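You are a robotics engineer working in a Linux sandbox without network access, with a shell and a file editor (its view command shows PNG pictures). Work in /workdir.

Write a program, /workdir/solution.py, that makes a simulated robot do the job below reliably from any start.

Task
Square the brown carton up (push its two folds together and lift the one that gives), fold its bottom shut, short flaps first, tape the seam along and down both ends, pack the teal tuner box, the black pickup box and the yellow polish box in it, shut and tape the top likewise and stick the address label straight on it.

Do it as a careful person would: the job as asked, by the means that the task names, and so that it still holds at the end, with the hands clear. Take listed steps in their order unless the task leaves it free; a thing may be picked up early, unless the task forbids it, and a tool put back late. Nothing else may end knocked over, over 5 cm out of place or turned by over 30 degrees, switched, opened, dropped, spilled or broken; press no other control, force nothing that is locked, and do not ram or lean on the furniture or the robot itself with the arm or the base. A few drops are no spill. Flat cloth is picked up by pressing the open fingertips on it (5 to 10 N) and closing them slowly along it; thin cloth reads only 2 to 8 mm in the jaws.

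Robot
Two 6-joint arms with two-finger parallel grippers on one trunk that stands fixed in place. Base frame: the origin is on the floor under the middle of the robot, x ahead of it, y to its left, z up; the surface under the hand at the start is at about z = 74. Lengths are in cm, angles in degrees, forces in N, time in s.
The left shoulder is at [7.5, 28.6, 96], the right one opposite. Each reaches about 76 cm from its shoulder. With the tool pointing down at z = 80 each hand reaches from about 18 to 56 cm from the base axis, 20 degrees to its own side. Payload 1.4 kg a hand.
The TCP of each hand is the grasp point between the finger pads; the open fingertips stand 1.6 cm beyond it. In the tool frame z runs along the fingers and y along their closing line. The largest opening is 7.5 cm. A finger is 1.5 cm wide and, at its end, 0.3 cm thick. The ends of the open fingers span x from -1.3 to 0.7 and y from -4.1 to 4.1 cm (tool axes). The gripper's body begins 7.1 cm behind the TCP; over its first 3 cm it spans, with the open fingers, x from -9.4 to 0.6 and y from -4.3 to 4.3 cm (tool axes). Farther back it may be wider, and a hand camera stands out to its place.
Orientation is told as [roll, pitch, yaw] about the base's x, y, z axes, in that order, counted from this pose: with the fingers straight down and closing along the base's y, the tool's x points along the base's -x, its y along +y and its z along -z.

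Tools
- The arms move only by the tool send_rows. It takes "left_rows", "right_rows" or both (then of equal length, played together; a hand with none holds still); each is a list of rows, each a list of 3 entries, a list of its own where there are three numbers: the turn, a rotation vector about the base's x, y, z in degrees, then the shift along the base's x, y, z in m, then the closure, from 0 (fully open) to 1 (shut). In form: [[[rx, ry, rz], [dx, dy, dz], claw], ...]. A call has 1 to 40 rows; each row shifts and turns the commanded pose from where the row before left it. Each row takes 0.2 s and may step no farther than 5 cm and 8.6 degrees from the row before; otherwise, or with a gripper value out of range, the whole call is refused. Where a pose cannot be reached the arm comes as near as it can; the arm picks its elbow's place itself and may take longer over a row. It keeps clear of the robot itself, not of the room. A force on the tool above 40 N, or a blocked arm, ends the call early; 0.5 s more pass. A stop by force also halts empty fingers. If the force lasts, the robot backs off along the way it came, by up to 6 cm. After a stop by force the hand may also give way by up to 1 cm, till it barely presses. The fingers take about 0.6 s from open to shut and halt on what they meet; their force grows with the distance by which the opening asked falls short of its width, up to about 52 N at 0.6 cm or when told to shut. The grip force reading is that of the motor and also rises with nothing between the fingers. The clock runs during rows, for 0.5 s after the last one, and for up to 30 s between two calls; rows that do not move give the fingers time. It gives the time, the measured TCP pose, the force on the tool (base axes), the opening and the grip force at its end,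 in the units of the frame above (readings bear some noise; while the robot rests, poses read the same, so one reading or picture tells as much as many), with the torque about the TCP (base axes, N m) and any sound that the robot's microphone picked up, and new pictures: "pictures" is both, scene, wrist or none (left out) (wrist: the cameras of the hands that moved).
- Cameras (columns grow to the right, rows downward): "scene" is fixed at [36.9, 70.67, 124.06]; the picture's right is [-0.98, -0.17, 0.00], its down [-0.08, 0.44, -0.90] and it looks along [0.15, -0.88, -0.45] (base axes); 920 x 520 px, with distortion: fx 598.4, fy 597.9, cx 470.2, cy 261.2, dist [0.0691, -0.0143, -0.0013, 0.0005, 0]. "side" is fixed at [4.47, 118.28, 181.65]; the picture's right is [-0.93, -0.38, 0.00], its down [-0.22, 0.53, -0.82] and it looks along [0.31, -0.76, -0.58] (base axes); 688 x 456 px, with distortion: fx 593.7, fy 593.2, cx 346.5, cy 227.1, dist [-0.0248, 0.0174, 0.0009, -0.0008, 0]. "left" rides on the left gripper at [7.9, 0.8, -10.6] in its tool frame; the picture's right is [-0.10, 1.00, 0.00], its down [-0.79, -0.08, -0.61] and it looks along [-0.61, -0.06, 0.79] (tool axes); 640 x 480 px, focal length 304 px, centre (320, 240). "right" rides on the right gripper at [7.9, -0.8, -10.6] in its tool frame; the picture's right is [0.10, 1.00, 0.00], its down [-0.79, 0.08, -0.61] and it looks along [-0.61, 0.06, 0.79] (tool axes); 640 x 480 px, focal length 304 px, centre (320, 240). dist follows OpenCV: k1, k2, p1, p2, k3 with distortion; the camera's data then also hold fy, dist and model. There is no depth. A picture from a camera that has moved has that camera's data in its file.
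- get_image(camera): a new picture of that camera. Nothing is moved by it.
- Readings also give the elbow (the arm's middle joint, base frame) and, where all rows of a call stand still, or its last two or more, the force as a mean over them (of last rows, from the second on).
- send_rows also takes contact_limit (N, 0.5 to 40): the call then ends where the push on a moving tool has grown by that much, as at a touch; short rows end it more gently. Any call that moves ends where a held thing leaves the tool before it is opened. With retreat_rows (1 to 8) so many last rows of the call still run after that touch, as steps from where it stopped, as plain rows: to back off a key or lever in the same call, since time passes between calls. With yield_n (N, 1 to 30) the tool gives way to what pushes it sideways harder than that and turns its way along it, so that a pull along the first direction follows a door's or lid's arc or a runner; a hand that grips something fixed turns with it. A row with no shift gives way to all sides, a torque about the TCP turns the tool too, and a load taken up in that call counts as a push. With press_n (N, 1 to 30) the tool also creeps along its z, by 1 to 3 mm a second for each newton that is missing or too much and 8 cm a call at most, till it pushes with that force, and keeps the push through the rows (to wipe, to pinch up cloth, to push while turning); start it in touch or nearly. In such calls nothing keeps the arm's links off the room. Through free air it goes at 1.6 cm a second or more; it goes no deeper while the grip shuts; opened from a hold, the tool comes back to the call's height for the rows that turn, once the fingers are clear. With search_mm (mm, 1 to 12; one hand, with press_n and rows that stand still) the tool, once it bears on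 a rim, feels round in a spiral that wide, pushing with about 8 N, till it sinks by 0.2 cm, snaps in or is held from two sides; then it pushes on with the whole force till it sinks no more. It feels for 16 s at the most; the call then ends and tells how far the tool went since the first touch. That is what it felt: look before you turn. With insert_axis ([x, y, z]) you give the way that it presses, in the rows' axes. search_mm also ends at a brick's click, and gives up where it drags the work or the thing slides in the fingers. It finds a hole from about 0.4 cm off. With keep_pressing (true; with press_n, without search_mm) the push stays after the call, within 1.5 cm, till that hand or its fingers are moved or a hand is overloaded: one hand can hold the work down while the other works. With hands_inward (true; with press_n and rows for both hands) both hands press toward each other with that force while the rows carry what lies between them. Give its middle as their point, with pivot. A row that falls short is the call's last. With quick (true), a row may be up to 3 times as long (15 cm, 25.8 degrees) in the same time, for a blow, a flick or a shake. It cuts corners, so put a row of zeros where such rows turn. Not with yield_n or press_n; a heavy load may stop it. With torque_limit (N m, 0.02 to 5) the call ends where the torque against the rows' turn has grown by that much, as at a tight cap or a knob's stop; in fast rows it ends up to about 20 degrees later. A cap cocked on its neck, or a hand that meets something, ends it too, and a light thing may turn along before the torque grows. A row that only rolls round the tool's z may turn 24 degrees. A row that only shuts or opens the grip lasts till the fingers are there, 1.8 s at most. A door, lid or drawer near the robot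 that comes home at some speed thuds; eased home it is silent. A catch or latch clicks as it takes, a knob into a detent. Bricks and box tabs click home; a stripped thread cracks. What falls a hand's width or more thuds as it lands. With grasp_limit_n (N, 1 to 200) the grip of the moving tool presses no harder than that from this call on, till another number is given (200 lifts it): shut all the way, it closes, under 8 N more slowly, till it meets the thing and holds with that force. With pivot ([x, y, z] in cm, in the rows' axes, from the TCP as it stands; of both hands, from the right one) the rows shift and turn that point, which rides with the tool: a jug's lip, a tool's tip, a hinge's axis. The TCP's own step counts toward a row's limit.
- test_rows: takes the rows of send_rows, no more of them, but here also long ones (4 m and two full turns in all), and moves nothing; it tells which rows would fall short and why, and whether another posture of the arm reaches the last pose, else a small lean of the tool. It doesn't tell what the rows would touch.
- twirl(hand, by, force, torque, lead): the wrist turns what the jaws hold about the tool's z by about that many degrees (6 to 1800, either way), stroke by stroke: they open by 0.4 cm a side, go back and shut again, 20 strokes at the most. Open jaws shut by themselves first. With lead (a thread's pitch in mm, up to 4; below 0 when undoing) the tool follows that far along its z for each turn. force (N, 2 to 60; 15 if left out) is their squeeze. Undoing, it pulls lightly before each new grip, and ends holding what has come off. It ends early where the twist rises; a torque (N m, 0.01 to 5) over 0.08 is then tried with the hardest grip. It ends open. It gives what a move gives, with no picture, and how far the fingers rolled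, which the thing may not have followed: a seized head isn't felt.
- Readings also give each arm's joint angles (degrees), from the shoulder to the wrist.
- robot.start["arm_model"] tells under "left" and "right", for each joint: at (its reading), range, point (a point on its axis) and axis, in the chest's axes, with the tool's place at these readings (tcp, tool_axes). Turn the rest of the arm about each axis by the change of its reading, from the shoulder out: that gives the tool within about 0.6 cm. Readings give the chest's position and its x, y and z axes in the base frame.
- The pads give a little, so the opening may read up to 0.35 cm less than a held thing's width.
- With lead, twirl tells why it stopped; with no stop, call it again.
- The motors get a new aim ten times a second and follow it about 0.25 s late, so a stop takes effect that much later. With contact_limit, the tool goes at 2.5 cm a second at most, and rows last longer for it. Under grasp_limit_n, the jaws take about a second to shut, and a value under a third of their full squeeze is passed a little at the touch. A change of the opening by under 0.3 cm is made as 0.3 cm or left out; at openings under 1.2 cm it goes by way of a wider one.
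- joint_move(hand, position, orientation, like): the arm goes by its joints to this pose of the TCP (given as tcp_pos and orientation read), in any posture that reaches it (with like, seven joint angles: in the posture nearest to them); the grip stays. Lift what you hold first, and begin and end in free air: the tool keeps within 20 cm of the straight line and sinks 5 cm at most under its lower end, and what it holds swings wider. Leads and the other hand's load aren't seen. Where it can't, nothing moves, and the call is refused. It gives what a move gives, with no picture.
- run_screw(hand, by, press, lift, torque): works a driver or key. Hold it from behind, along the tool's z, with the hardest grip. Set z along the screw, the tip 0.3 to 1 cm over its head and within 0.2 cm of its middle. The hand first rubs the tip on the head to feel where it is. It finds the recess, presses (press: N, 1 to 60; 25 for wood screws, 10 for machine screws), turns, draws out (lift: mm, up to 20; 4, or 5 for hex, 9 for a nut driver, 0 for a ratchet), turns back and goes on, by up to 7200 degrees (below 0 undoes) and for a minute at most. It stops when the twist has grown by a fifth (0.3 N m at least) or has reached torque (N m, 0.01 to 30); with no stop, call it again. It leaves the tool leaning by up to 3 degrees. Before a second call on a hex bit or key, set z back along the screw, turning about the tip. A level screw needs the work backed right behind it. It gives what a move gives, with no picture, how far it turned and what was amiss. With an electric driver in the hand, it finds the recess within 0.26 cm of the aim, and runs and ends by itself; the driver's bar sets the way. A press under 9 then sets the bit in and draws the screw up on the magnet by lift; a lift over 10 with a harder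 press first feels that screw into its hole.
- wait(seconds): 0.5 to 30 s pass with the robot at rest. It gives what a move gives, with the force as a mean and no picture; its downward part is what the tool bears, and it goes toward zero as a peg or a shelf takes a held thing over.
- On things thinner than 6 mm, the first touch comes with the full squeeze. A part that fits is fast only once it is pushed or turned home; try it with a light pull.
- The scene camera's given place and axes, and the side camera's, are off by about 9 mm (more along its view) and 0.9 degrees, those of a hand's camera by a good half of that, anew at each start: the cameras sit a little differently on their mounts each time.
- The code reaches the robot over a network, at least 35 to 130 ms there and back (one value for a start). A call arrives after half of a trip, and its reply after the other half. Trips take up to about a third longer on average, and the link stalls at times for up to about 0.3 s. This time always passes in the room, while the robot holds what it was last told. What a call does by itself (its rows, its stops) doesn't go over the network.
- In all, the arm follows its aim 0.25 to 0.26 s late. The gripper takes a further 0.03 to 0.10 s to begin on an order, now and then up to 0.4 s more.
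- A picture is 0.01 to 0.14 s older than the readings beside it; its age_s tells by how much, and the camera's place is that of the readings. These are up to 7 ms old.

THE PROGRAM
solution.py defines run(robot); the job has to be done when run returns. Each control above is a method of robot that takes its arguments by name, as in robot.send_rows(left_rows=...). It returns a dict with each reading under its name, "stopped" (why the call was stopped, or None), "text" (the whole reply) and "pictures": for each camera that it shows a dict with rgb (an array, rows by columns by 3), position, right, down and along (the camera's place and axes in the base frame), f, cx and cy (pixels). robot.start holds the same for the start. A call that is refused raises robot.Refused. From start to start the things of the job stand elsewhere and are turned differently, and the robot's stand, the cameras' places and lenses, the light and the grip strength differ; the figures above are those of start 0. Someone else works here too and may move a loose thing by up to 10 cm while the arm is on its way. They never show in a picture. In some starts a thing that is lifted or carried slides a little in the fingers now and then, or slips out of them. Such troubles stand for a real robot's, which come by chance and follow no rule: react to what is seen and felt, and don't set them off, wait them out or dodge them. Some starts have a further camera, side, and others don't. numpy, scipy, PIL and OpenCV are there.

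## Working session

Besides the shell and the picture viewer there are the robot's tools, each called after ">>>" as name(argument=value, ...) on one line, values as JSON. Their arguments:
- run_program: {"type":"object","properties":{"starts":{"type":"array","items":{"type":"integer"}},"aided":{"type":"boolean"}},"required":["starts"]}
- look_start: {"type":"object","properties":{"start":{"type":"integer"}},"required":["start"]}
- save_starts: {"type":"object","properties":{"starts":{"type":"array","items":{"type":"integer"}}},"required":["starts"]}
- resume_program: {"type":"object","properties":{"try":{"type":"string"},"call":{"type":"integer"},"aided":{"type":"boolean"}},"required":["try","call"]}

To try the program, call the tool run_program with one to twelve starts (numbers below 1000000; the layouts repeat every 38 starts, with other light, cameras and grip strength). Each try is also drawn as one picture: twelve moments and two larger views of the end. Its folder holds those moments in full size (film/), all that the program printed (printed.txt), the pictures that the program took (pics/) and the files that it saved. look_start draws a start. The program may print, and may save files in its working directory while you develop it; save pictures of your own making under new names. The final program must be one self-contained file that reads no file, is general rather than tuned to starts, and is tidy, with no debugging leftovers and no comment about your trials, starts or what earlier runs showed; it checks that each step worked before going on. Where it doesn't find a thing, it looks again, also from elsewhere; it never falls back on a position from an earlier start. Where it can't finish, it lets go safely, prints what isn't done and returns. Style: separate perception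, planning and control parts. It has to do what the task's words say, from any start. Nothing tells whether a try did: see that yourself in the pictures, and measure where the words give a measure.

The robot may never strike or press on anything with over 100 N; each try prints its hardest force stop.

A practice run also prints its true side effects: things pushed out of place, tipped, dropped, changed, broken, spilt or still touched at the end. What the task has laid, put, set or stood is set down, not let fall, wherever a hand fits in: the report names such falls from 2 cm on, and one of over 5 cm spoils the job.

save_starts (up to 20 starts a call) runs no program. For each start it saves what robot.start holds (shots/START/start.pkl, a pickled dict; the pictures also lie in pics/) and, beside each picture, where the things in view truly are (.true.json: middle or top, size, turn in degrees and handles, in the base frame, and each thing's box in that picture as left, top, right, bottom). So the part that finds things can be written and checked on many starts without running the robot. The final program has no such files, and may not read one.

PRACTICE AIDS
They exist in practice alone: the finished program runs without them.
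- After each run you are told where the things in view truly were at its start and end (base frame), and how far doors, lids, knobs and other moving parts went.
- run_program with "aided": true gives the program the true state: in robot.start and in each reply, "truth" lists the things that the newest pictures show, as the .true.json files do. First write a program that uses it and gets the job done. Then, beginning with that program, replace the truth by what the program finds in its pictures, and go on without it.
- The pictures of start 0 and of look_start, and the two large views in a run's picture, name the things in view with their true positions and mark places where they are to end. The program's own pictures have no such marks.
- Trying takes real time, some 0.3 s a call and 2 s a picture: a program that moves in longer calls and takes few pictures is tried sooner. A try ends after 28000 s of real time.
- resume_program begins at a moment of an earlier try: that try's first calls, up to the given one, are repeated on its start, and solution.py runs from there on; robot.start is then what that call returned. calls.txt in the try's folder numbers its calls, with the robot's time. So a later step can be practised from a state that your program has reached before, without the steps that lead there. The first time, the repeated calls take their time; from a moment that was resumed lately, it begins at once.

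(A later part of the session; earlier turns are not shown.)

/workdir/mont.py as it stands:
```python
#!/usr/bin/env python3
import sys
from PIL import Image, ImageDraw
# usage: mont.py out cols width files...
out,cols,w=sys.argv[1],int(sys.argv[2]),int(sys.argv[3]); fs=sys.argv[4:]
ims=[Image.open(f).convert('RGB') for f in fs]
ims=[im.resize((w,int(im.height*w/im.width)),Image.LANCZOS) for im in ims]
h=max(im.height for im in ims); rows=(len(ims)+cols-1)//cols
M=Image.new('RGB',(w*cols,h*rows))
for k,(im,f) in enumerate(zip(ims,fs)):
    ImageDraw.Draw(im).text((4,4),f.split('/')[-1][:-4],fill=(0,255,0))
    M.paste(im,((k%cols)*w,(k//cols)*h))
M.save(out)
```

View /workdir/pics/m.png

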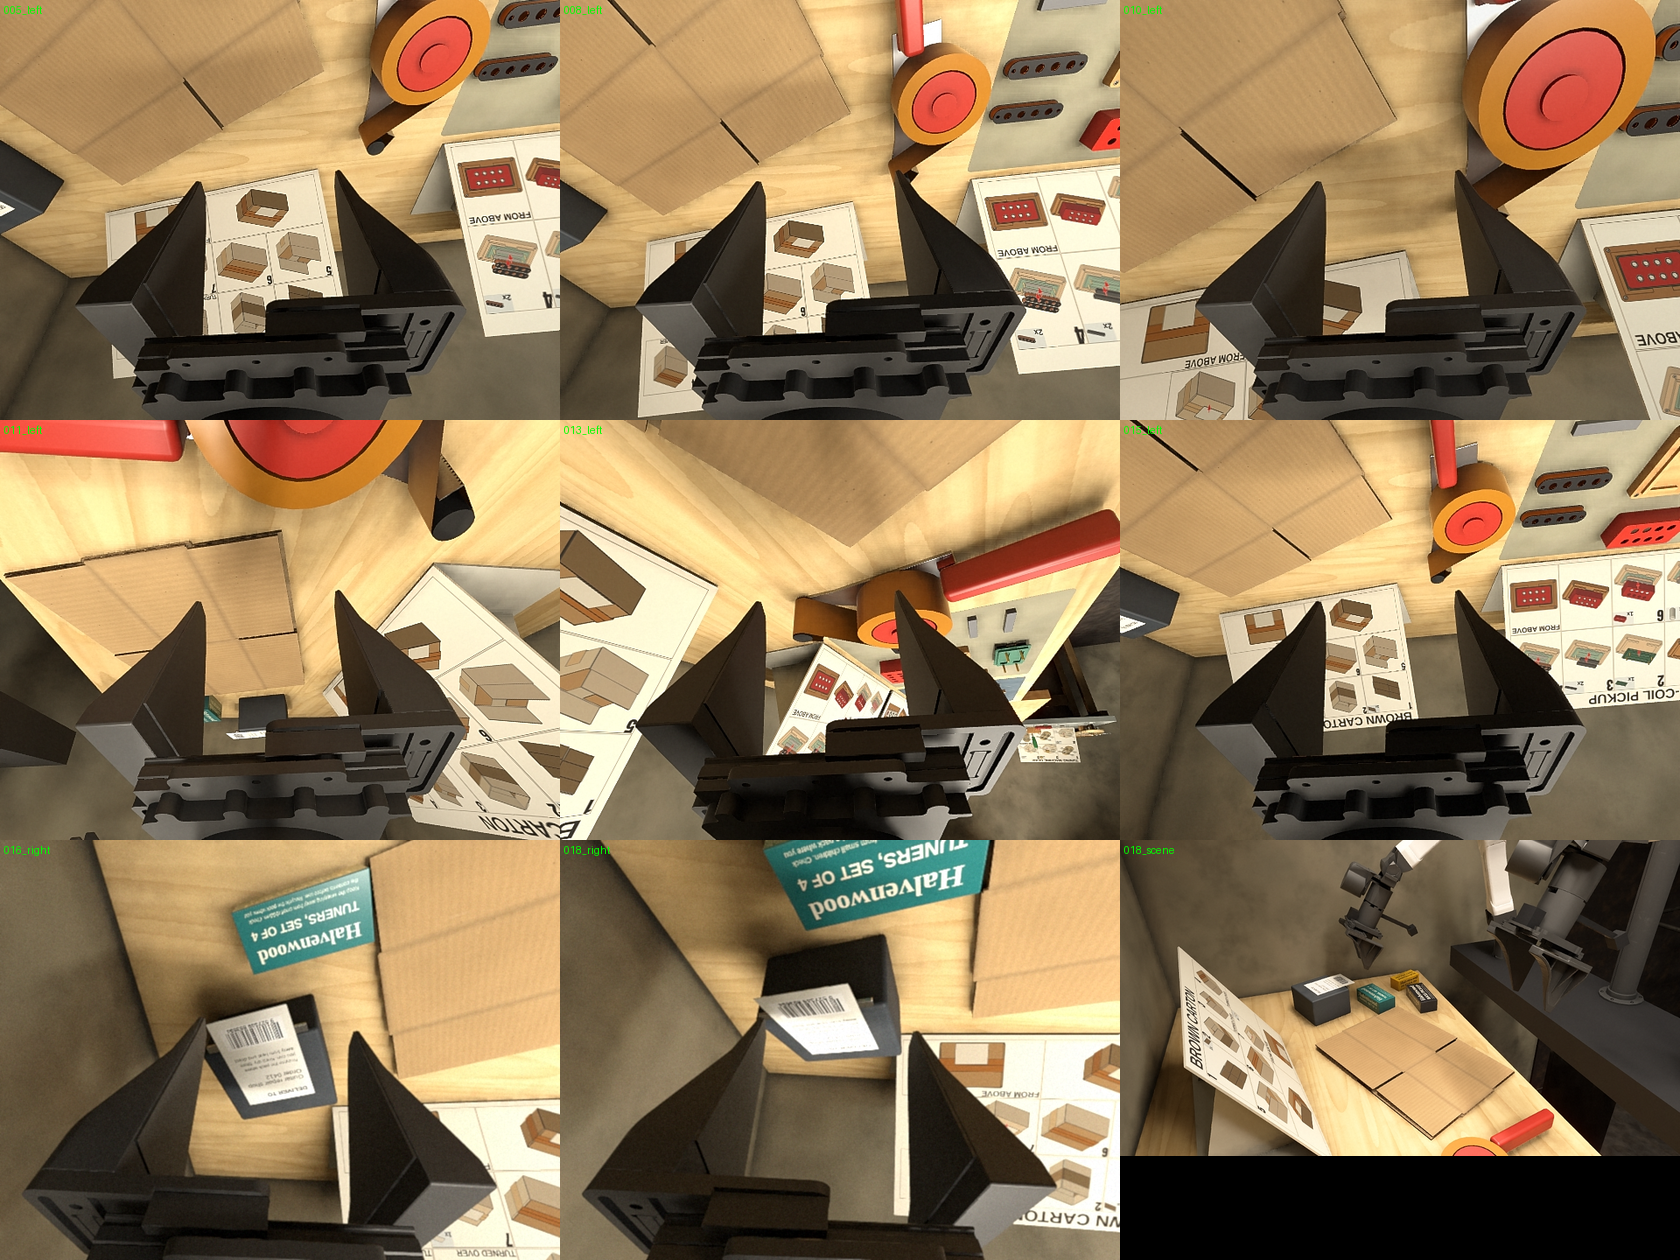

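```bash
mkdir -p /workdir/src /workdir/exp; cd /workdir; cat > src/a_kin.py <<'E'
import math
import numpy as np
import cv2
from scipy.spatial.transform import Rotation
from scipy.optimize import least_squares

# ---------------------------------------------------------------- geometry

X, Y, Z = np.eye(3)
TOOL_DOWN = np.diag([-1.0, 1.0, -1.0])


def vec(*values):
    return np.array(values, float)


def unit(v):
    return np.asarray(v, float) / np.linalg.norm(v)


def turn(axis, degrees):
    return Rotation.from_rotvec(unit(axis) * math.radians(degrees)).as_matrix()


def rotvec(R):
    return Rotation.from_matrix(R).as_rotvec(degrees=True)


def from_rotvec(v):
    return Rotation.from_rotvec(v, degrees=True).as_matrix()


def from_rpy(rpy):
    return Rotation.from_euler("xyz", rpy, degrees=True).as_matrix() @ TOOL_DOWN


def to_rpy(R):
    return Rotation.from_matrix(R @ TOOL_DOWN).as_euler("xyz", degrees=True)


def tool_axes(along, camera_side):
    """Tool orientation with the fingers along one direction and the camera toward another."""
    z = unit(along)
    x = unit(camera_side - z * np.dot(camera_side, z))
    return np.column_stack([x, np.cross(z, x), z])


def wrap(degrees, period=360.0):
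    return (degrees + period / 2) % period - period / 2


class Pose:
    """A rigid frame: position in cm and rotation matrix."""

    def __init__(self, p=(0, 0, 0), R=None):
        self.p = np.array(p, float)
        self.R = np.eye(3) if R is None else np.array(R, float)

    def __matmul__(self, other):
        return Pose(self.p + self.R @ other.p, self.R @ other.R)

    def __call__(self, *points):
        pts = np.asarray(points[0] if len(points) == 1 else points, float)
        return pts @ self.R.T + self.p

    def inv(self):
        return Pose(-self.R.T @ self.p, self.R.T)

    def shifted(self, d):
        return Pose(self.p + d, self.R)

    def advanced(self, d):
        return Pose(self.p + self.R[:, 2] * d, self.R)

    def turned(self, axis, degrees, about=None):
        T = turn(axis, degrees)
        about = self.p if about is None else about
        return Pose(about + T @ (self.p - about), T @ self.R)

    def toward(self, other, s):
        return Pose(self.p + s * (other.p - self.p), from_rotvec(s * rotvec(other.R @ self.R.T)) @ self.R)

    def gap(self, other):
        return np.linalg.norm(self.p - other.p), np.linalg.norm(rotvec(other.R @ self.R.T))

    @property
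    def yaw(self):
        return math.degrees(math.atan2(self.R[1, 0], self.R[0, 0]))


# ---------------------------------------------------------------- arm kinematics

JOINT_LOW = vec(-148, -88, 2, -88, 2, -118)
JOINT_HIGH = vec(173, 118, 175, 88, 178, 118)
SHOULDER_OUT, SHOULDER_Z, UPPER_ARM, FOREARM, FOREARM_BEND, WRIST_LINK = 2.0, 96.0, 26.4, 25.22, 13.76, 7.4
WRIST_IN_TOOL = vec(-4.4, 0.0, -16.65)
SIDE = {"left": 1.0, "right": -1.0}


def arm_base(hand):
    return vec(6.0, 30.0 * SIDE[hand], SHOULDER_Z)


def arm_points(hand, q):
    """Shoulder, elbow, the two wrist joints and the tool pose at the joint angles q."""
    s = SIDE[hand]
    heading = turn(Z, -s * q[0])
    shoulder = arm_base(hand) + heading @ X * SHOULDER_OUT
    elbow = shoulder + heading @ turn(Y, q[1]) @ Z * UPPER_ARM
    wrist = elbow + heading @ turn(Y, q[1] + q[2] - FOREARM_BEND) @ Z * FOREARM
    link = heading @ turn(Y, q[1] + q[2] + q[3])
    centre = wrist + link @ Z * WRIST_LINK
    R = link @ turn(X, -s * (q[4] - 90)) @ turn(Z, -s * q[5])
    return shoulder, elbow, wrist, centre, Pose(centre - R @ WRIST_IN_TOOL, R)


def forward(hand, q):
    return arm_points(hand, q)[-1]


def inverse(hand, pose):
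    """Joint angles of the elbow-up posture for a tool pose, or None beyond the arm's length."""
    s = SIDE[hand]
    w = pose(WRIST_IN_TOOL) - arm_base(hand)
    azimuth = math.degrees(math.atan2(w[1], w[0]))
    local = turn(Z, -azimuth) @ pose.R
    pitch = math.degrees(math.atan2(local[0, 2], local[2, 2])) % 360
    rest = turn(Y, -pitch) @ local
    swing = math.degrees(math.atan2(-rest[1, 2], rest[2, 2]))
    roll = math.degrees(math.atan2(-rest[0, 1], rest[0, 0]))
    r = math.hypot(w[0], w[1]) - SHOULDER_OUT - WRIST_LINK * math.sin(math.radians(pitch))
    h = w[2] - WRIST_LINK * math.cos(math.radians(pitch))
    c = (r * r + h * h - UPPER_ARM ** 2 - FOREARM ** 2) / (2 * UPPER_ARM * FOREARM)
    if abs(c) > 1:
        return None
    bend = math.acos(c)
    q2 = math.degrees(math.atan2(r, h) - math.atan2(FOREARM * math.sin(bend), UPPER_ARM + FOREARM * c))
    q3 = math.degrees(bend) + FOREARM_BEND
    return vec(-s * azimuth, q2, q3, pitch - q2 - q3, 90 - s * swing, -s * roll)


def joint_margin(hand, pose):
    """Degrees by which a tool pose stays inside the joint ranges; negative where it is out of reach."""
    q = inverse(hand, pose)
    if q is None:
        return -90.0
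    return float(min((q - JOINT_LOW).min(), (JOINT_HIGH - q).min(), q[2] - 24.0))
E
cat > /tmp/t.py <<'E'
exec(open('/workdir/src/a_kin.py').read())
import pickle,re
np.set_printoptions(precision=2,suppress=True)
for i in (0,1,2,14):
    s=pickle.load(open(f'/workdir/shots/{i}/start.pkl','rb'))
    for h in SIDE:
        q=np.delete(s[h+'_joint angles'],2); P=Pose(s[h+'_tcp_pos'],from_rpy(s[h+'_orientation']))
        F=forward(h,q); print(F.p-P.p, rotvec(F.R@P.R.T), inverse(h,P)-q)
for l in open('/workdir/runs/003_start1/printed.txt'):
    if ' cmd ' in l[:12]:
        h=l.split()[0]; a=[eval(x) for x in re.findall(r'\[.*?\]',l)]
        q=np.delete(a[5],2); P=Pose(a[2],from_rpy(a[3]));F=forward(h,q); print(F.p-P.p, rotvec(F.R@P.R.T), inverse(h,P)-q)
E
python3 /tmp/t.py
```

```text
[ 0.03  0.   -0.04] [0.07 0.02 0.1 ] [ 0.03 -0.08 -0.    0.01 -0.04 -0.07]
[ 0.04  0.01 -0.  ] [ 0.06 -0.04  0.  ] [ 0.03 -0.05  0.05  0.05  0.06  0.03]
[-0.01  0.01 -0.02] [-0.02  0.02  0.  ] [ 0.01  0.05 -0.11  0.06  0.03  0.01]
[ 0.04  0.   -0.01] [ 0.01 -0.09  0.  ] [ 0.   -0.01 -0.01  0.1   0.    0.  ]
[-0.01  0.   -0.03] [-0.02  0.08 -0.08] [-0.   -0.06 -0.03  0.09  0.03  0.11]
[ 0.   -0.03 -0.03] [-0.02 -0.01 -0.1 ] [ 0.06  0.05 -0.13  0.08 -0.02 -0.04]
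[-0.04 -0.   -0.02] [ 0.    0.06 -0.  ] [-0.02  0.02 -0.1   0.02  0.03 -0.02]
[-0.02 -0.01 -0.03] [ 0.05  0.11 -0.1 ] [ 0.05 -0.04 -0.02 -0.02  0.08 -0.05]
[ 0.    0.01 -0.02] [0.03 0.06 0.  ] [ 0.02 -0.07  0.05 -0.05  0.    0.01]
[-0.02 -0.   -0.02] [0.03 0.06 0.  ] [-0.01 -0.03 -0.   -0.04  0.   -0.01]
[-0.02 -0.   -0.02] [0.03 0.06 0.  ] [-0.01 -0.03 -0.   -0.04  0.   -0.01]
[-0.02 -0.   -0.02] [0.03 0.06 0.  ] [-0.01 -0.03 -0.   -0.04  0.   -0.01]
[ 0.03  0.02 -0.01] [ 0.04 -0.1  -0.03] [ 0.    0.07 -0.14  0.13 -0.08  0.05]
[-0.03  0.05  0.  ] [ 0.01 -0.02  0.01] [ 0.02  0.26 -0.46  0.21 -0.02  0.01]
[-0.   -0.03 -0.04] [-0.05  0.02 -0.03] [-0.02  0.   -0.09  0.1   0.05  0.01]
[ 0.    0.02 -0.02] [ 0.04 -0.02  0.1 ] [ 0.02  0.01 -0.05  0.04 -0.04 -0.09]
[ 0.01  0.02 -0.04] [-0.03  0.02  0.  ] [ 0.03 -0.04 -0.02  0.05  0.03  0.03]
[-0.   -0.03 -0.03] [ 0.1   0.04 -0.  ] [-0.07 -0.08  0.06 -0.03 -0.1  -0.05]
[ 0.01 -0.   -0.  ] [ 0.02 -0.02 -0.07] [-0.01 -0.01 -0.    0.04 -0.04  0.06]
[ 0.02  0.01 -0.02] [-0.05  0.04  0.03] [ 0.07 -0.02 -0.03  0.05  0.07  0.02]
[-0.03  0.03 -0.02] [0.08 0.08 0.  ] [-0.   -0.02 -0.02 -0.06  0.06 -0.  ]
[-0.04  0.02 -0.05] [ 0.05  0.08 -0.03] [-0.01 -0.03 -0.07  0.02  0.01 -0.04]
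```

```bash
cd /workdir; cat > src/x_dev.py <<'E'
# ---- development helpers (not part of the final program)
import time, pickle
np.set_printoptions(precision=2, suppress=True, linewidth=200)
_LOG = open("log.txt", "w")
def log(*a):
    print(*[round(float(x), 2) if isinstance(x, (float, np.floating)) else x for x in a], file=_LOG, flush=True)
E
cat > exp/ctl0.py <<'E'
CAMERA_IN_TOOL = {
    "left": Pose((7.9, 0.8, -10.6), Rotation.from_matrix(np.array([[-0.10, 1.0, 0.0], [-0.79, -0.08, -0.61], [-0.61, -0.06, 0.79]]).T).as_matrix()),
    "right": Pose((7.9, -0.8, -10.6), Rotation.from_matrix(np.array([[0.10, 1.0, 0.0], [-0.79, 0.08, -0.61], [-0.61, 0.06, 0.79]]).T).as_matrix()),
}
class Rig:
    def __init__(s, robot):
        s.robot = robot; s.r = robot.start; s.truth = {}; s.n = 0
        s.cmd = {h: s.pose(h) for h in SIDE}
        s.claw = {h: 0.0 if s.r[h + "_finger_gap"] > 7 else 1.0 for h in SIDE}
        s.note(s.r)
    def note(s, r):
        s.r = r
        for t in r.get("truth", []) or []:
            s.truth[t["name"]] = t
    def pose(s, h):
        return Pose(s.r[h + "_tcp_pos"], from_rpy(s.r[h + "_orientation"]))
    def q(s, h):
        return np.delete(s.r[h + "_joint angles"], 2)
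    def play(s, paths, tag="", **opts):
        """paths: hand -> list of (Pose, claw), all of one length"""
        n = len(next(iter(paths.values())))
        pics = opts.pop("pictures", None)
        for h, p in paths.items():
            m = min(joint_margin(h, P) for P, _ in p)
            if m < 1: log("  !! margin", h, m, inverse(h, p[-1][0]))
        for i in range(0, n, 40):
            kw = dict(opts)
            for h, p in paths.items():
                rows = []
                for P, c in p[i:i + 40]:
                    rows.append([list(map(float, rotvec(P.R @ s.cmd[h].R.T))), list(map(float, (P.p - s.cmd[h].p) / 100)), float(c)])
                    s.cmd[h] = P; s.claw[h] = c
                kw[h + "_rows"] = rows
            if pics and i + 40 >= n: kw["pictures"] = pics
            r = s.robot.send_rows(**kw); s.note(r); s.n += 1
            for h in paths:
                P = s.pose(h)
                log(f"#{s.n} t{r['t']} {tag} {h[0]} at", P.p, to_rpy(P.R).round(0), "err", P.p - s.cmd[h].p, rotvec(P.R @ s.cmd[h].R.T).round(1), "F", r[h + "_force"], "gap", r[h + "_finger_gap"], r["stopped"] or "")
            extra = [l for l in r["text"].split("\n") if not any(l.startswith(k) for k in ("t:", "left_", "right_", "chest", "left joints", "right joints", "truth"))]
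            if extra: log("    ", extra)
            if r["stopped"]:
                for h in paths: s.cmd[h] = s.pose(h)
                break
        return r
    def move(s, left=None, right=None, step=3.0, ang=6.0, joint=False, claw=None, hold=0, **opts):
        goals = {h: (g if isinstance(g, list) else [g]) for h, g in (("left", left), ("right", right)) if g is not None}
        claw = claw or {}
        m = max(len(g) for g in goals.values())
        paths = {h: [] for h in goals}; cur = {h: s.cmd[h] for h in goals}
        for k in range(m):
            nxt = {h: g[min(k, len(g) - 1)] for h, g in goals.items()}
            n = 1
            while True:
                seg = {}
                for h in goals:
                    if joint:
                        qa, qb = inverse(h, cur[h]), inverse(h, nxt[h])
                        seg[h] = [forward(h, qa + (qb - qa) * (j + 1) / n) for j in range(n)]
                    else:
                        seg[h] = [cur[h].toward(nxt[h], (j + 1) / n) for j in range(n)]
                worst = max(max(a.gap(b)[0] / step, a.gap(b)[1] / ang) for h in goals for a, b in zip([cur[h]] + seg[h], seg[h]))
                if worst <= 1.001: break
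                n = max(n + 1, int(n * worst))
            for h in goals: paths[h] += [(P, claw.get(h, s.claw[h])) for P in seg[h]]
            cur = nxt
        for h in goals: paths[h] += [paths[h][-1]] * hold
        return s.play(paths, **opts)
    def go(s, h, goal, c=None, **k):
        return s.move(**{h: goal}, claw=None if c is None else {h: c}, **k)
    def grip(s, h, c, n=3, **k):
        return s.play({h: [(s.cmd[h], c)] * n}, **k)
    def pic(s, *cams):
        out = {}
        for c in cams:
            r = s.robot.get_image(camera=c); s.n += 1
            for t in r.get("truth", []) or []: s.truth[t["name"]] = t
            out[c] = r["pictures"][c]
        return out
    def state(s):
        T = s.truth; c = T.get("brown carton", {})
        log("   carton", c.get("centre"), c.get("yaw"), c.get("tilt"), {k[13:].replace(" flap", "").replace("bottom", "B").replace("top", "T"): v["now"] for k, v in T.items() if "now" in v})
        for k in ("red tape gun",):
            if k in T: log("   ", k, T[k]["centre"], T[k]["yaw"], T[k]["tilt"], T[k].get("handles"))

def look_pose(h, eye, target, row=130, near=None):
    best = None
    d = unit(np.asarray(target, float) - eye)
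    for roll in range(0, 360, 10):
        ref = turn(d, roll) @ unit(np.cross(d, vec(0.1, 0.2, 0.97)))
        C = np.column_stack([ref, np.cross(d, ref), d]) @ turn(X, -math.degrees(math.atan((240 - row) / 303.5)))
        P = Pose(eye, C) @ CAMERA_IN_TOOL[h].inv()
        m = joint_margin(h, P)
        if P.p[2] < 84: m = min(m, P.p[2] - 84)
        if best is None or m > best[0]: best = (m, P)
    return best
E
cat > build.sh <<'E'
#!/bin/bash
# build.sh files... -> solution.py
cd /workdir; cat "$@" > solution.py; python3 -m py_compile solution.py
E
chmod +x build.sh
cat > exp/e1.py <<'E'
def run(robot):
    g = Rig(robot)
    gun = vec(49, 27, 77)
    for eye, tgt in [((38, 27, 104), gun), ((52, 29, 101), gun + (7, 0, 0)), ((50, 12, 92), gun + (10, 0, 0)), ((50, 44, 92), gun + (10, 0, 0)),
                     ((36, 10, 90), gun + (-5, 0, 0)), ((36, 42, 90), gun + (-5, 0, 0)), ((45,8,112),(72,0,85)), ((52,8,108),(72,0,85))]:
        m, P = look_pose("left", vec(*eye), tgt)
        log(eye, m, P.p, to_rpy(P.R))
        if m > 2:
            g.go("left", P, joint=True, pictures="wrist")
    g.go("left", Pose((30, 20, 98), TOOL_DOWN), joint=True)
    for eye, tgt in [((45,-12,108),(72,-5,85)), ((42, -33, 100), (62, -33, 80)), ((50, -15, 95), (62, -33, 80))]:
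        m, P = look_pose("right", vec(*eye), tgt)
        log(eye, m, P.p, to_rpy(P.R))
        if m > 2:
            g.go("right", P, joint=True, pictures="wrist")
E
./build.sh src/a_kin.py src/x_dev.py exp/ctl0.py exp/e1.py
cat > /tmp/t.py <<'E'
exec(open('/workdir/solution.py').read())
gun = vec(49, 27, 77)
for h,eye, tgt in [('left',)+x for x in [((38, 27, 104), gun), ((52, 29, 101), gun + (7, 0, 0)), ((50, 12, 92), gun + (10, 0, 0)), ((50, 44, 92), gun + (10, 0, 0)),
                     ((36, 10, 90), gun + (-5, 0, 0)), ((36, 42, 90), gun + (-5, 0, 0)), ((45,8,112),(72,0,85)), ((52,8,108),(72,0,85))]]+[('right',)+x for x in [((45,-12,108),(72,-5,85)), ((42, -33, 100), (62, -33, 80)), ((50, -15, 95), (62, -33, 80))]]:
    m,P=look_pose(h,vec(*eye),tgt); print(h,eye,round(m),P.p,to_rpy(P.R),inverse(h,P))
E
cd /tmp; python3 /tmp/t.py
```

```text
left (38, 27, 104) 47 [41.57 22.85 91.94] [ 25.08  20.25 -92.77] [ 29.9   11.65 115.86  37.07 118.18 -71.31]
left (52, 29, 101) 33 [52.9  23.8  88.85] [ 12.17  14.22 -96.18] [ 18.27  39.92  76.2   54.54 106.2  -80.77]
left (50, 12, 92) 34 [55.61 22.94 87.08] [-13.1  -29.59  77.85] [ 12.94  41.98  73.47  49.99 118.95  83.54]
left (50, 44, 92) 44 [54.81 32.47 87.6 ] [ 10.43 -33.73 -72.57] [ -8.67  37.61  80.4   44.21  59.19 -73.13]
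left (36, 10, 90) 31 [42.13 21.17 86.38] [  6.27 -37.5   59.6 ] [ 24.18  28.84  97.16  57.12 127.83  86.98]
left (36, 42, 90) 51 [41.55 30.72 85.82] [  1.05 -34.93 -61.04] [-10.08  15.61 117.22  33.29  57.6  -66.74]
left (45, 8, 112) 44 [ 51.8    1.59 102.61] [ 50.35  17.2  -98.27] [ 46.54  34.03  71.18  36.13 128.69 -73.89]
left (52, 8, 108) 37 [57.76  1.13 98.25] [  47.02   16.67 -103.55] [ 41.08  44.91  61.6   32.96 120.77 -81.37]
right (45, -12, 108) 50 [53.19 -5.4  99.95] [-52.67   7.64  87.91] [ 42.01  32.45  78.79  28.17 127.68 -64.07]
right (42, -33, 100) 64 [ 52.14 -29.07  92.44] [-39.41  -7.73  55.34] [ 13.15  22.61 100.61  23.45 113.61 -46.58]
right (50, -15, 95) 39 [ 56.1  -26.16  91.31] [ 19.17 -33.87 -80.81] [ 10.34  34.48  78.61  44.86 122.2   78.83]
```

>>> run_program(starts=[35], aided=true)

```text
start 35: the program ran to its end; ended at 52 s after 12 calls; force stops 0; side effects: none; picture: runs/004_start35/film.png
truly, at the start (base frame, cm): brown carton middle [46.5, 5.5, 74.2], turned -90.0 degrees; teal tuner box middle [42.6, -37.8, 76.0], turned 83.0 degrees; brown carton inside top [42.0, 5.5, 82.3], turned -90.0 degrees; black pickup box middle [34.5, -32.0, 75.7], turned -90.0 degrees; yellow polish box middle [48.4, -27.3, 75.7], turned 3.0 degrees; address label middle [63.5, -33.0, 81.5], turned -90.0 degrees; brown carton front bottom flap middle [37.4, 5.5, 74.2], turned to 0.0 degrees (shut 90.0, open 0.0); brown carton left bottom flap middle [37.8, 8.5, 74.8], turned to 0.0 degrees (shut 90.0, open 0.0); brown carton back bottom flap middle [37.4, -10.5, 75.1], turned to 0.0 degrees (shut 90.0, open 0.0); brown carton left wall middle [46.5, 8.5, 74.8], turned to 2.0 degrees (shut 90.0, open 0.0); brown carton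 back wall middle [46.5, -10.5, 75.1], turned to 178.0 degrees (shut 90.0, open 0.0); brown carton back top flap middle [55.6, -10.5, 75.1], turned to 0.0 degrees (shut 90.0, open 0.0); brown carton left top flap middle [55.2, 8.5, 74.8], turned to 0.0 degrees (shut 90.0, open 0.0); brown carton front top flap middle [55.6, 5.5, 74.2], turned to 0.0 degrees (shut 90.0, open 0.0); red tape gun middle [48.9, 27.2, 76.9], turned 5.0 degrees; label feeder middle [66.1, -33.0, 77.7], turned -90.0 degrees
truly, at the end (base frame, cm): brown carton middle [46.5, 5.5, 74.2], turned -90.0 degrees; teal tuner box middle [42.6, -37.8, 76.0], turned 83.0 degrees; brown carton inside top [42.0, 5.5, 82.3], turned -90.0 degrees; black pickup box middle [34.5, -32.0, 75.7], turned -90.0 degrees; yellow polish box middle [48.4, -27.3, 75.7], turned 3.0 degrees; address label middle [63.5, -33.0, 81.5], turned -90.0 degrees; label feeder middle [66.1, -33.0, 77.7], turned -90.0 degrees; brown carton back top flap middle [55.6, -10.5, 75.1], turned to 0.0 degrees (shut 90.0, open 0.0); brown carton back wall middle [46.5, -10.5, 75.1], turned to 178.0 degrees (shut 90.0, open 0.0); brown carton left bottom flap middle [37.8, 8.5, 74.8], turned to 0.0 degrees (shut 90.0, open 0.0); brown carton front bottom flap middle [37.4, 5.5, 74.2], turned to 0.0 degrees (shut 90.0, open 0.0); brown carton back bottom flap middle [37.4, -10.5, 75.1], turned to 0.0 degrees (shut 90.0, open 0.0); brown carton left wall middle [46.5, 8.5, 74.8], turned to 2.0 degrees (shut 90.0, open 0.0); red tape gun middle [48.9, 27.2, 76.9], turned 5.0 degrees; leaflet middle [76.4, -2.5, 87.3], turned -90.0 degrees; brown carton front top flap middle [55.6, 5.5, 74.2], turned to 0.0 degrees (shut 90.0, open 0.0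)
truly, parts that move: brown carton front bottom flap turns from 90 (shut) to 0 (open) degrees: 0 at the start, 0 to 0 on the way, 0 at the end; brown carton left bottom flap turns from 90 (shut) to 0 (open) degrees: 0 at the start, 0 to 0 on the way, 0 at the end; brown carton back bottom flap turns from 90 (shut) to 0 (open) degrees: 0 at the start, 0 to 0 on the way, 0 at the end; brown carton left wall turns from 90 (shut) to 0 (open) degrees: 2 at the start, 2 to 2 on the way, 2 at the end; brown carton back wall turns from 90 (shut) to 0 (open) degrees: 178 at the start, 178 to 178 on the way, 178 at the end; brown carton back top flap turns from 90 (shut) to 0 (open) degrees: 0 at the start, 0 to 0 on the way, 0 at the end; brown carton left top flap turns from 90 (shut) to 0 (open) degrees: 0 at the start, 0 to 0 on the way, 0 at the end; brown carton front top flap turns from 90 (shut) to 0 (open) degrees: 0 at the start, 0 to 0 on the way, 0 at the end
```

```bash
cd /workdir/runs/004_start35; ls . pics | grep -v json | tr '\n' ' '; cat log.txt | cut -c1-200; cd pics; ../../../mont.py /workdir/pics/m.png 3 640 $(ls *_left.png | sed -n '2,7p')
```

```text
.: calls.txt film film.png log.txt pics printed.txt solution.py  pics: 000_left.png 000_right.png 000_scene.png 000_side.png 001_left.png 002_left.png 004_left.png 006_left.png 008_left.png 010_left.png 012_left.png 013_left.png 017_right.png 018_right.png 020_right.png (38, 27, 104) 46.69 [41.57 22.85 91.94] [ 25.08  20.25 -92.77]
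#1 t4.3  l at [41.48 22.8  91.75] [ 25.  20. -93.] err [-0.09 -0.05 -0.19] [-0.1  0.1  0. ] F [-1.8, 0.5, -0.9] gap 7.49 
(52, 29, 101) 33.46 [52.9  23.8  88.85] [ 12.17  14.22 -96.18]
#2 t5.9  l at [52.89 24.   88.9 ] [ 13.  15. -96.] err [-0.01  0.2   0.05] [ 0.2 -0.3  0.5] F [-6.0, 1.9, -1.1] gap 7.49 
(50, 12, 92) 34.46 [55.61 22.94 87.08] [-13.1  -29.59  77.85]
#3 t12.3  l at [55.51 22.86 87.15] [-13. -29.  78.] err [-0.1  -0.08  0.07] [-0.3  0.1 -0.3] F [-5.1, 1.6, -0.8] gap 7.49 
(50, 44, 92) 43.79 [54.81 32.47 87.6 ] [ 10.43 -33.73 -72.57]
#4 t18.1  l at [54.79 32.53 87.57] [ 10. -33. -72.] err [-0.02  0.06 -0.03] [0.4 0.2 0.2] F [-4.5, -1.0, -0.9] gap 7.49 
(36, 10, 90) 30.88 [42.13 21.17 86.38] [  6.27 -37.5   59.6 ]
#5 t24.2  l at [42.09 21.16 86.31] [  6. -37.  59.] err [-0.04 -0.01 -0.07] [-0.2  0.2 -0.2] F [4.1, -0.7, -0.4] gap 7.49 
(36, 42, 90) 51.26 [41.55 30.72 85.82] [  1.05 -34.93 -61.04]
#6 t30.0  l at [41.35 30.75 85.71] [  1. -35. -60.] err [-0.2   0.03 -0.11] [0.2 0.6 0.4] F [3.8, 0.9, 0.2] gap 7.49 
(45, 8, 112) 44.11 [ 51.8    1.59 102.61] [ 50.35  17.2  -98.27]
#7 t34.0  l at [ 51.93   1.65 102.43] [ 50.  17. -98.] err [ 0.13  0.06 -0.18] [-0.3  0.3  0. ] F [-3.1, 4.3, -1.4] gap 7.49 
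(52, 8, 108) 36.63 [57.76  1.13 98.25] [  47.02   16.67 -103.55]
#8 t35.4  l at [57.86  1.34 98.3 ] [  47.   17. -103.] err [0.1  0.21 0.05] [-0.1 -0.1  0.3] F [3.0, -3.8, 1.8] gap 7.49 
#9 t40.6  l at [30.1  20.   98.02] [-0. -0. -1.] err [0.1  0.   0.02] [-0.  -0.2 -0.5] F [1.8, -0.8, 0.2] gap 7.49 
(45, -12, 108) 50.32 [53.19 -5.4  99.95] [-52.67   7.64  87.91]
#10 t45.2  r at [ 53.18  -5.41 100.  ] [-52.   7.  88.] err [-0.01 -0.01  0.05] [ 0.5  0.3 -0.2] F [1.6, 0.8, 1.2] gap 7.49 
(42, -33, 100) 64.39 [ 52.14 -29.07  92.44] [-39.41  -7.73  55.34]
#11 t47.5  r at [ 51.99 -29.08  92.35] [-39.  -7.  55.] err [-0.15 -0.01 -0.09] [-0.6  0.3  0. ] F [-1.4, 0.1, -0.6] gap 7.49 
(50, -15, 95) 39.17 [ 56.1  -26.16  91.31] [ 19.17 -33.87 -80.81]
#12 t52.3  r at [ 56.13 -26.1   91.48] [ 19. -34. -81.] err [0.03 0.06 0.17] [ 0.3 -0.1  0.3] F [-6.7, -0.3, -0.2] gap 7.49 
```

View /workdir/pics/m.png

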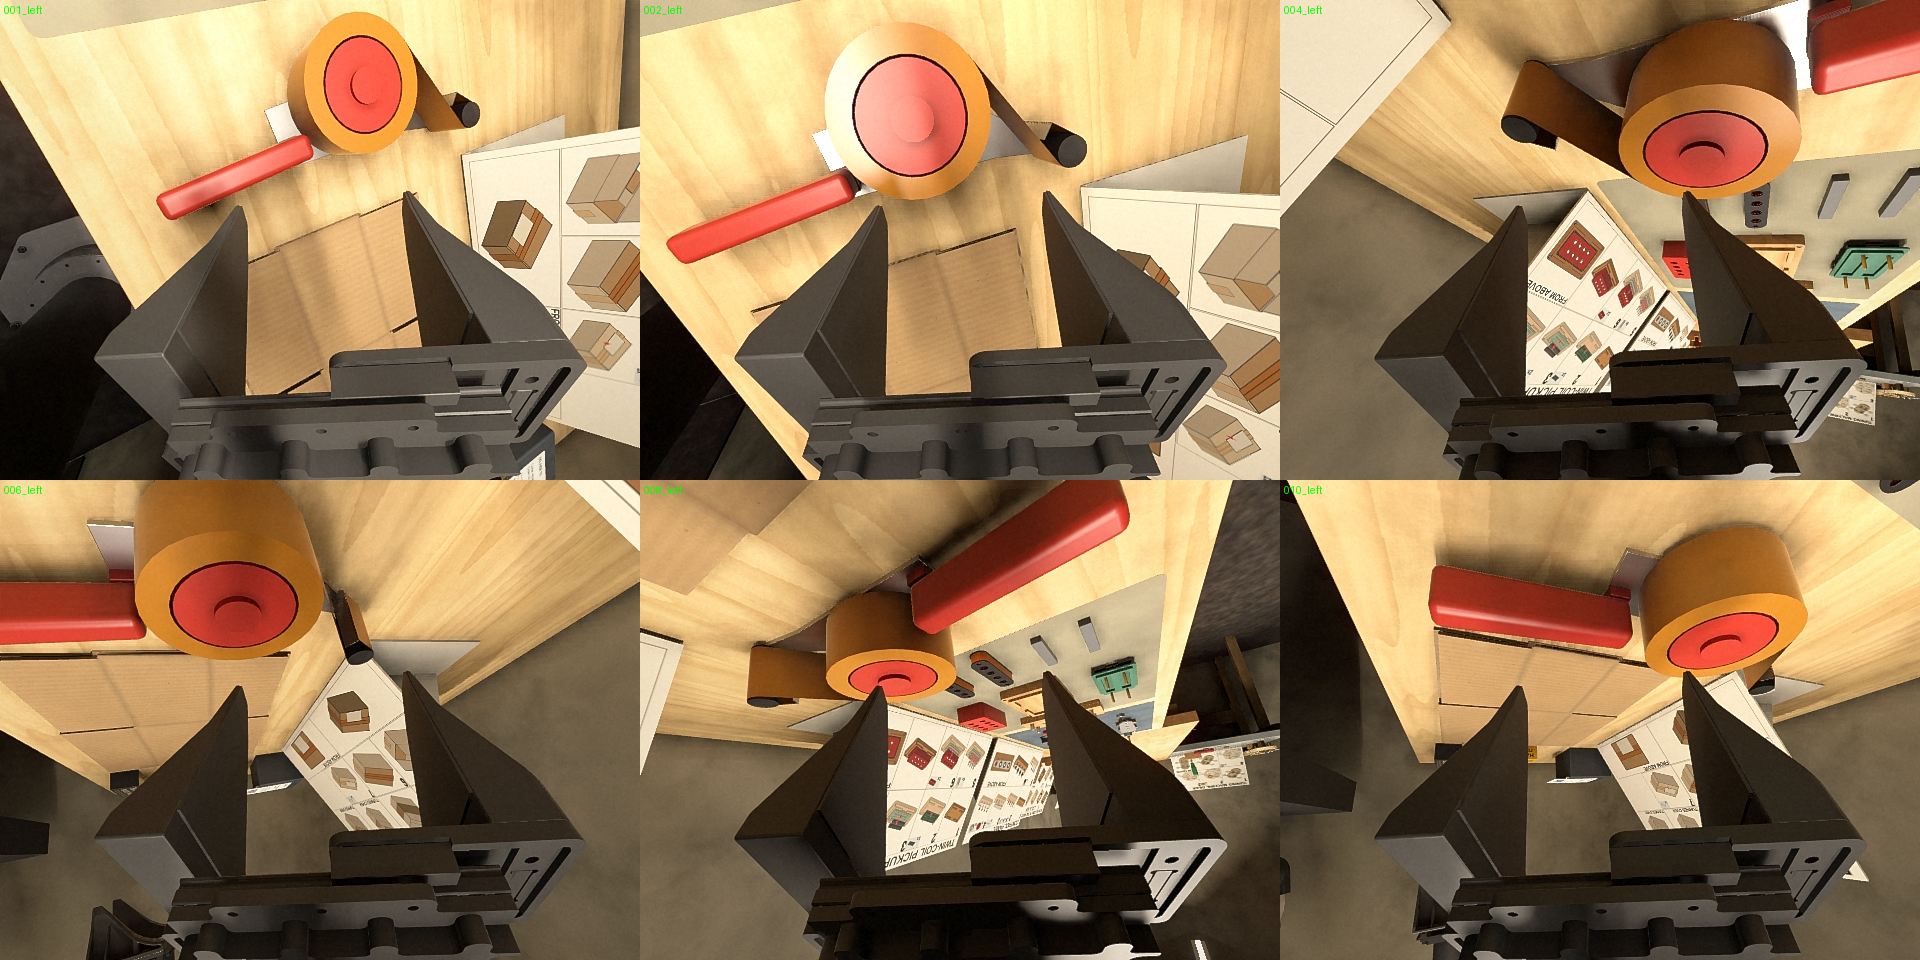

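```bash
cd /workdir/runs/004_start35/pics; python3 - <<'E'
from PIL import Image
M=Image.new('RGB',(1600,1100))
def c(f,b,s): 
    im=Image.open(f).crop(b); return im.resize((int(im.width*s),int(im.height*s)),Image.LANCZOS)
M.paste(c('002_left.png',(330,70,463,203),4),(0,0))
M.paste(c('004_left.png',(205,40,338,173),4),(533,0))
M.paste(c('006_left.png',(290,80,423,213),4),(1066,0))
M.paste(Image.open('013_left.png').resize((800,600),Image.LANCZOS),(0,533))
M.paste(Image.open('017_right.png').resize((800,600),Image.LANCZOS),(800,533))
M.save('/workdir/pics/m.png')
E
```

```text
(no output)
```

View /workdir/pics/m.png

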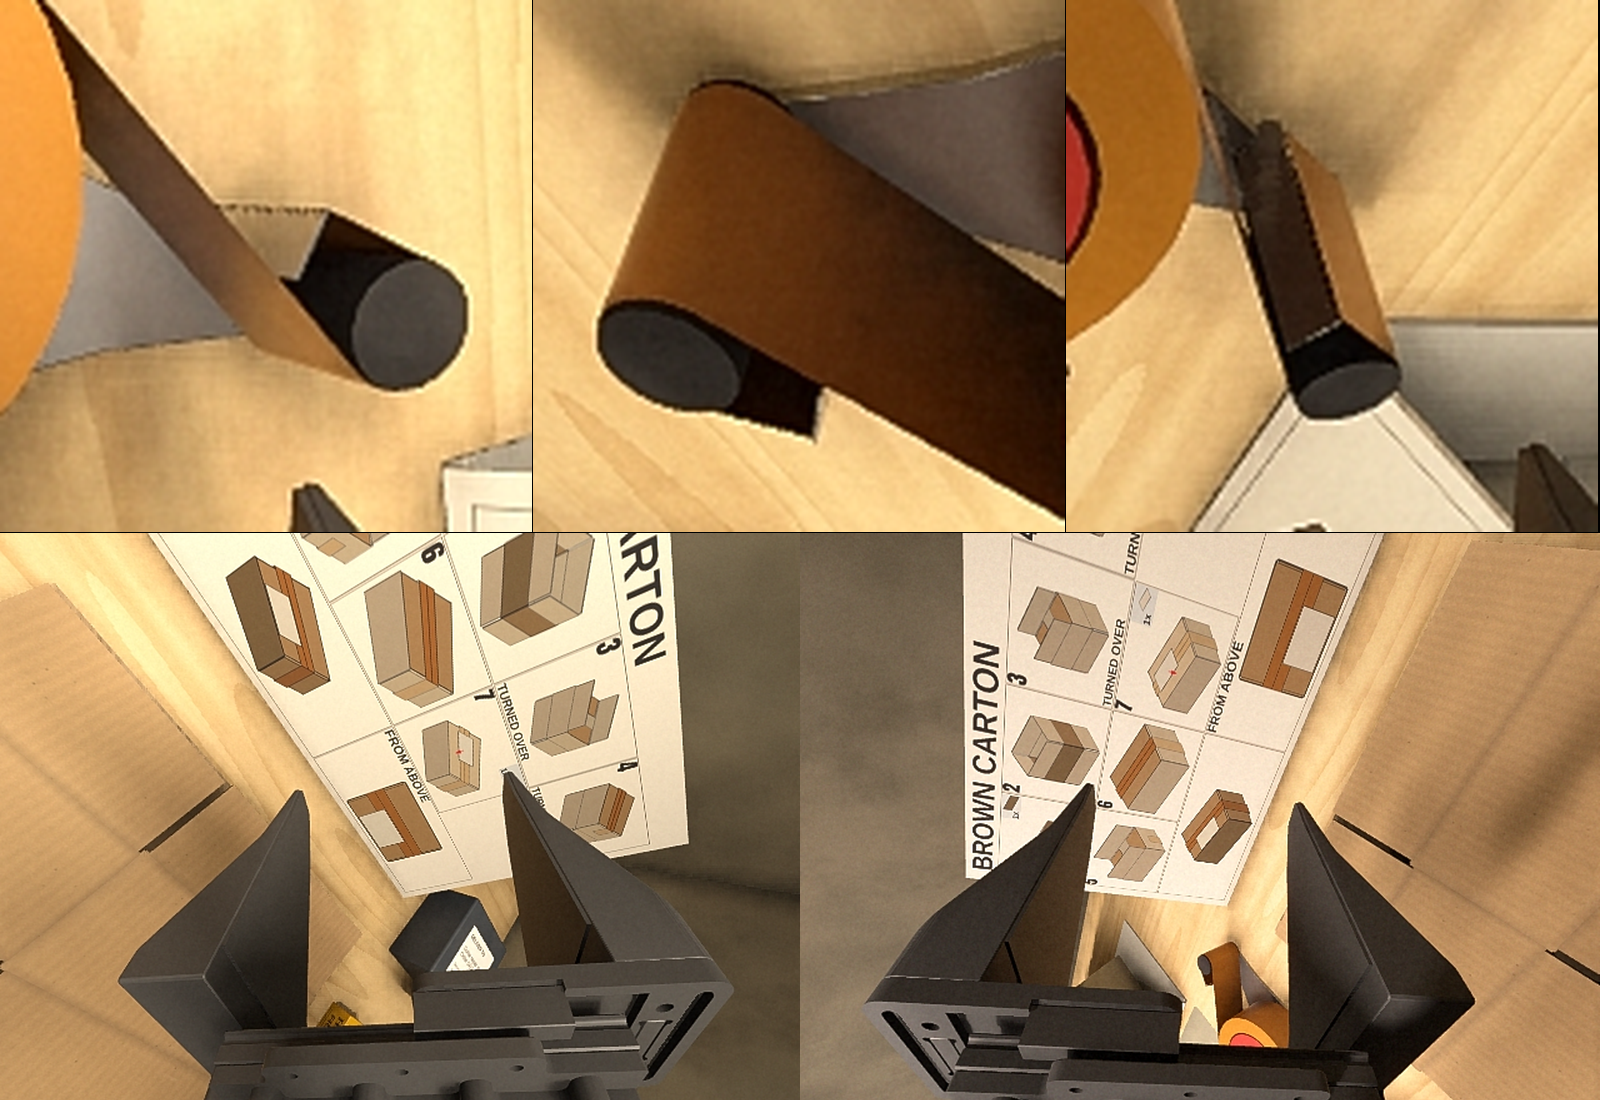

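```bash
cd /workdir; cat > dev.py <<'E'
# offline helpers
import json, pickle, glob, os, sys
exec(open('/workdir/src/a_kin.py').read())
np.set_printoptions(precision=2, suppress=True, linewidth=200)
def load(path):
    d=json.load(open(path[:-4]+'.json')); d['rgb']=cv2.imread(path)[:,:,::-1].copy(); return d
def campose(d):
    M=np.array([d['right'],d['down'],d['along']],float).T
    return Pose(d['position'],Rotation.from_matrix(M).as_matrix())
def proj(d,pts,P=None):
    P=P or campose(d); c=P.inv()(np.asarray(pts,float))
    return np.stack([d['f']*c[...,0]/c[...,2]+d['cx'],d['f']*c[...,1]/c[...,2]+d['cy']],-1)
def truth(i):
    th={}
    for f in glob.glob(f'/workdir/shots/{i}/pics/*.true.json'):
        for t in json.load(open(f))['things']: th[t['name']]=t
    return th
def draw(im,uv,col=(255,0,0),closed=True):
    cv2.polylines(im,[np.round(np.asarray(uv)*16).astype(np.int32)],closed,col,1,cv2.LINE_AA,4)
def save(im,name='/workdir/pics/m.png'): cv2.imwrite(name,im[:,:,::-1])
def grid(ims,cols,w=None):
    if w: ims=[cv2.resize(i,(w,int(i.shape[0]*w/i.shape[1])),interpolation=cv2.INTER_AREA) for i in ims]
    h=max(i.shape[0] for i in ims); ww=max(i.shape[1] for i in ims); rows=(len(ims)+cols-1)//cols
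    M=np.zeros((rows*h,cols*ww,3),np.uint8)
    for k,i in enumerate(ims): M[(k//cols)*h:(k//cols)*h+i.shape[0],(k%cols)*ww:(k%cols)*ww+i.shape[1]]=i
    return M
E
cat > /tmp/t.py <<'E'
exec(open('/workdir/dev.py').read())
ims=[]
for i in (3,5,7,15,22,35):
  for h in ('left','right'):
    d=load(f'/workdir/shots/{i}/pics/000_{h}.png'); T=truth(i); im=d['rgb'].copy()
    c=T['brown carton']; F=Pose(c['centre'],turn(Z,c['yaw']))
    draw(im,proj(d,F([[-11,-12.85,.2],[5,-12.85,.8],[5,-13.15,1],[27,-13.15,1],[27,13.15,1],[5,13.15,1],[5,12.85,.8],[-11,12.85,.2]])))
    draw(im,proj(d,F([[5,-13,.9],[5,13,.9]])))
    for n in ('teal tuner box','black pickup box','yellow polish box'):
        c=T[n];F=Pose(c['centre'],turn(Z,c['yaw'])); s=np.array(c['size'])/2
        draw(im,proj(d,F(np.array([[1,1,1],[1,-1,1],[-1,-1,1],[-1,1,1]])*s)),(0,255,0))
    ims.append(im[:330])
save(grid(ims,3))
E
python3 /tmp/t.py
```

```text
(no output)
```

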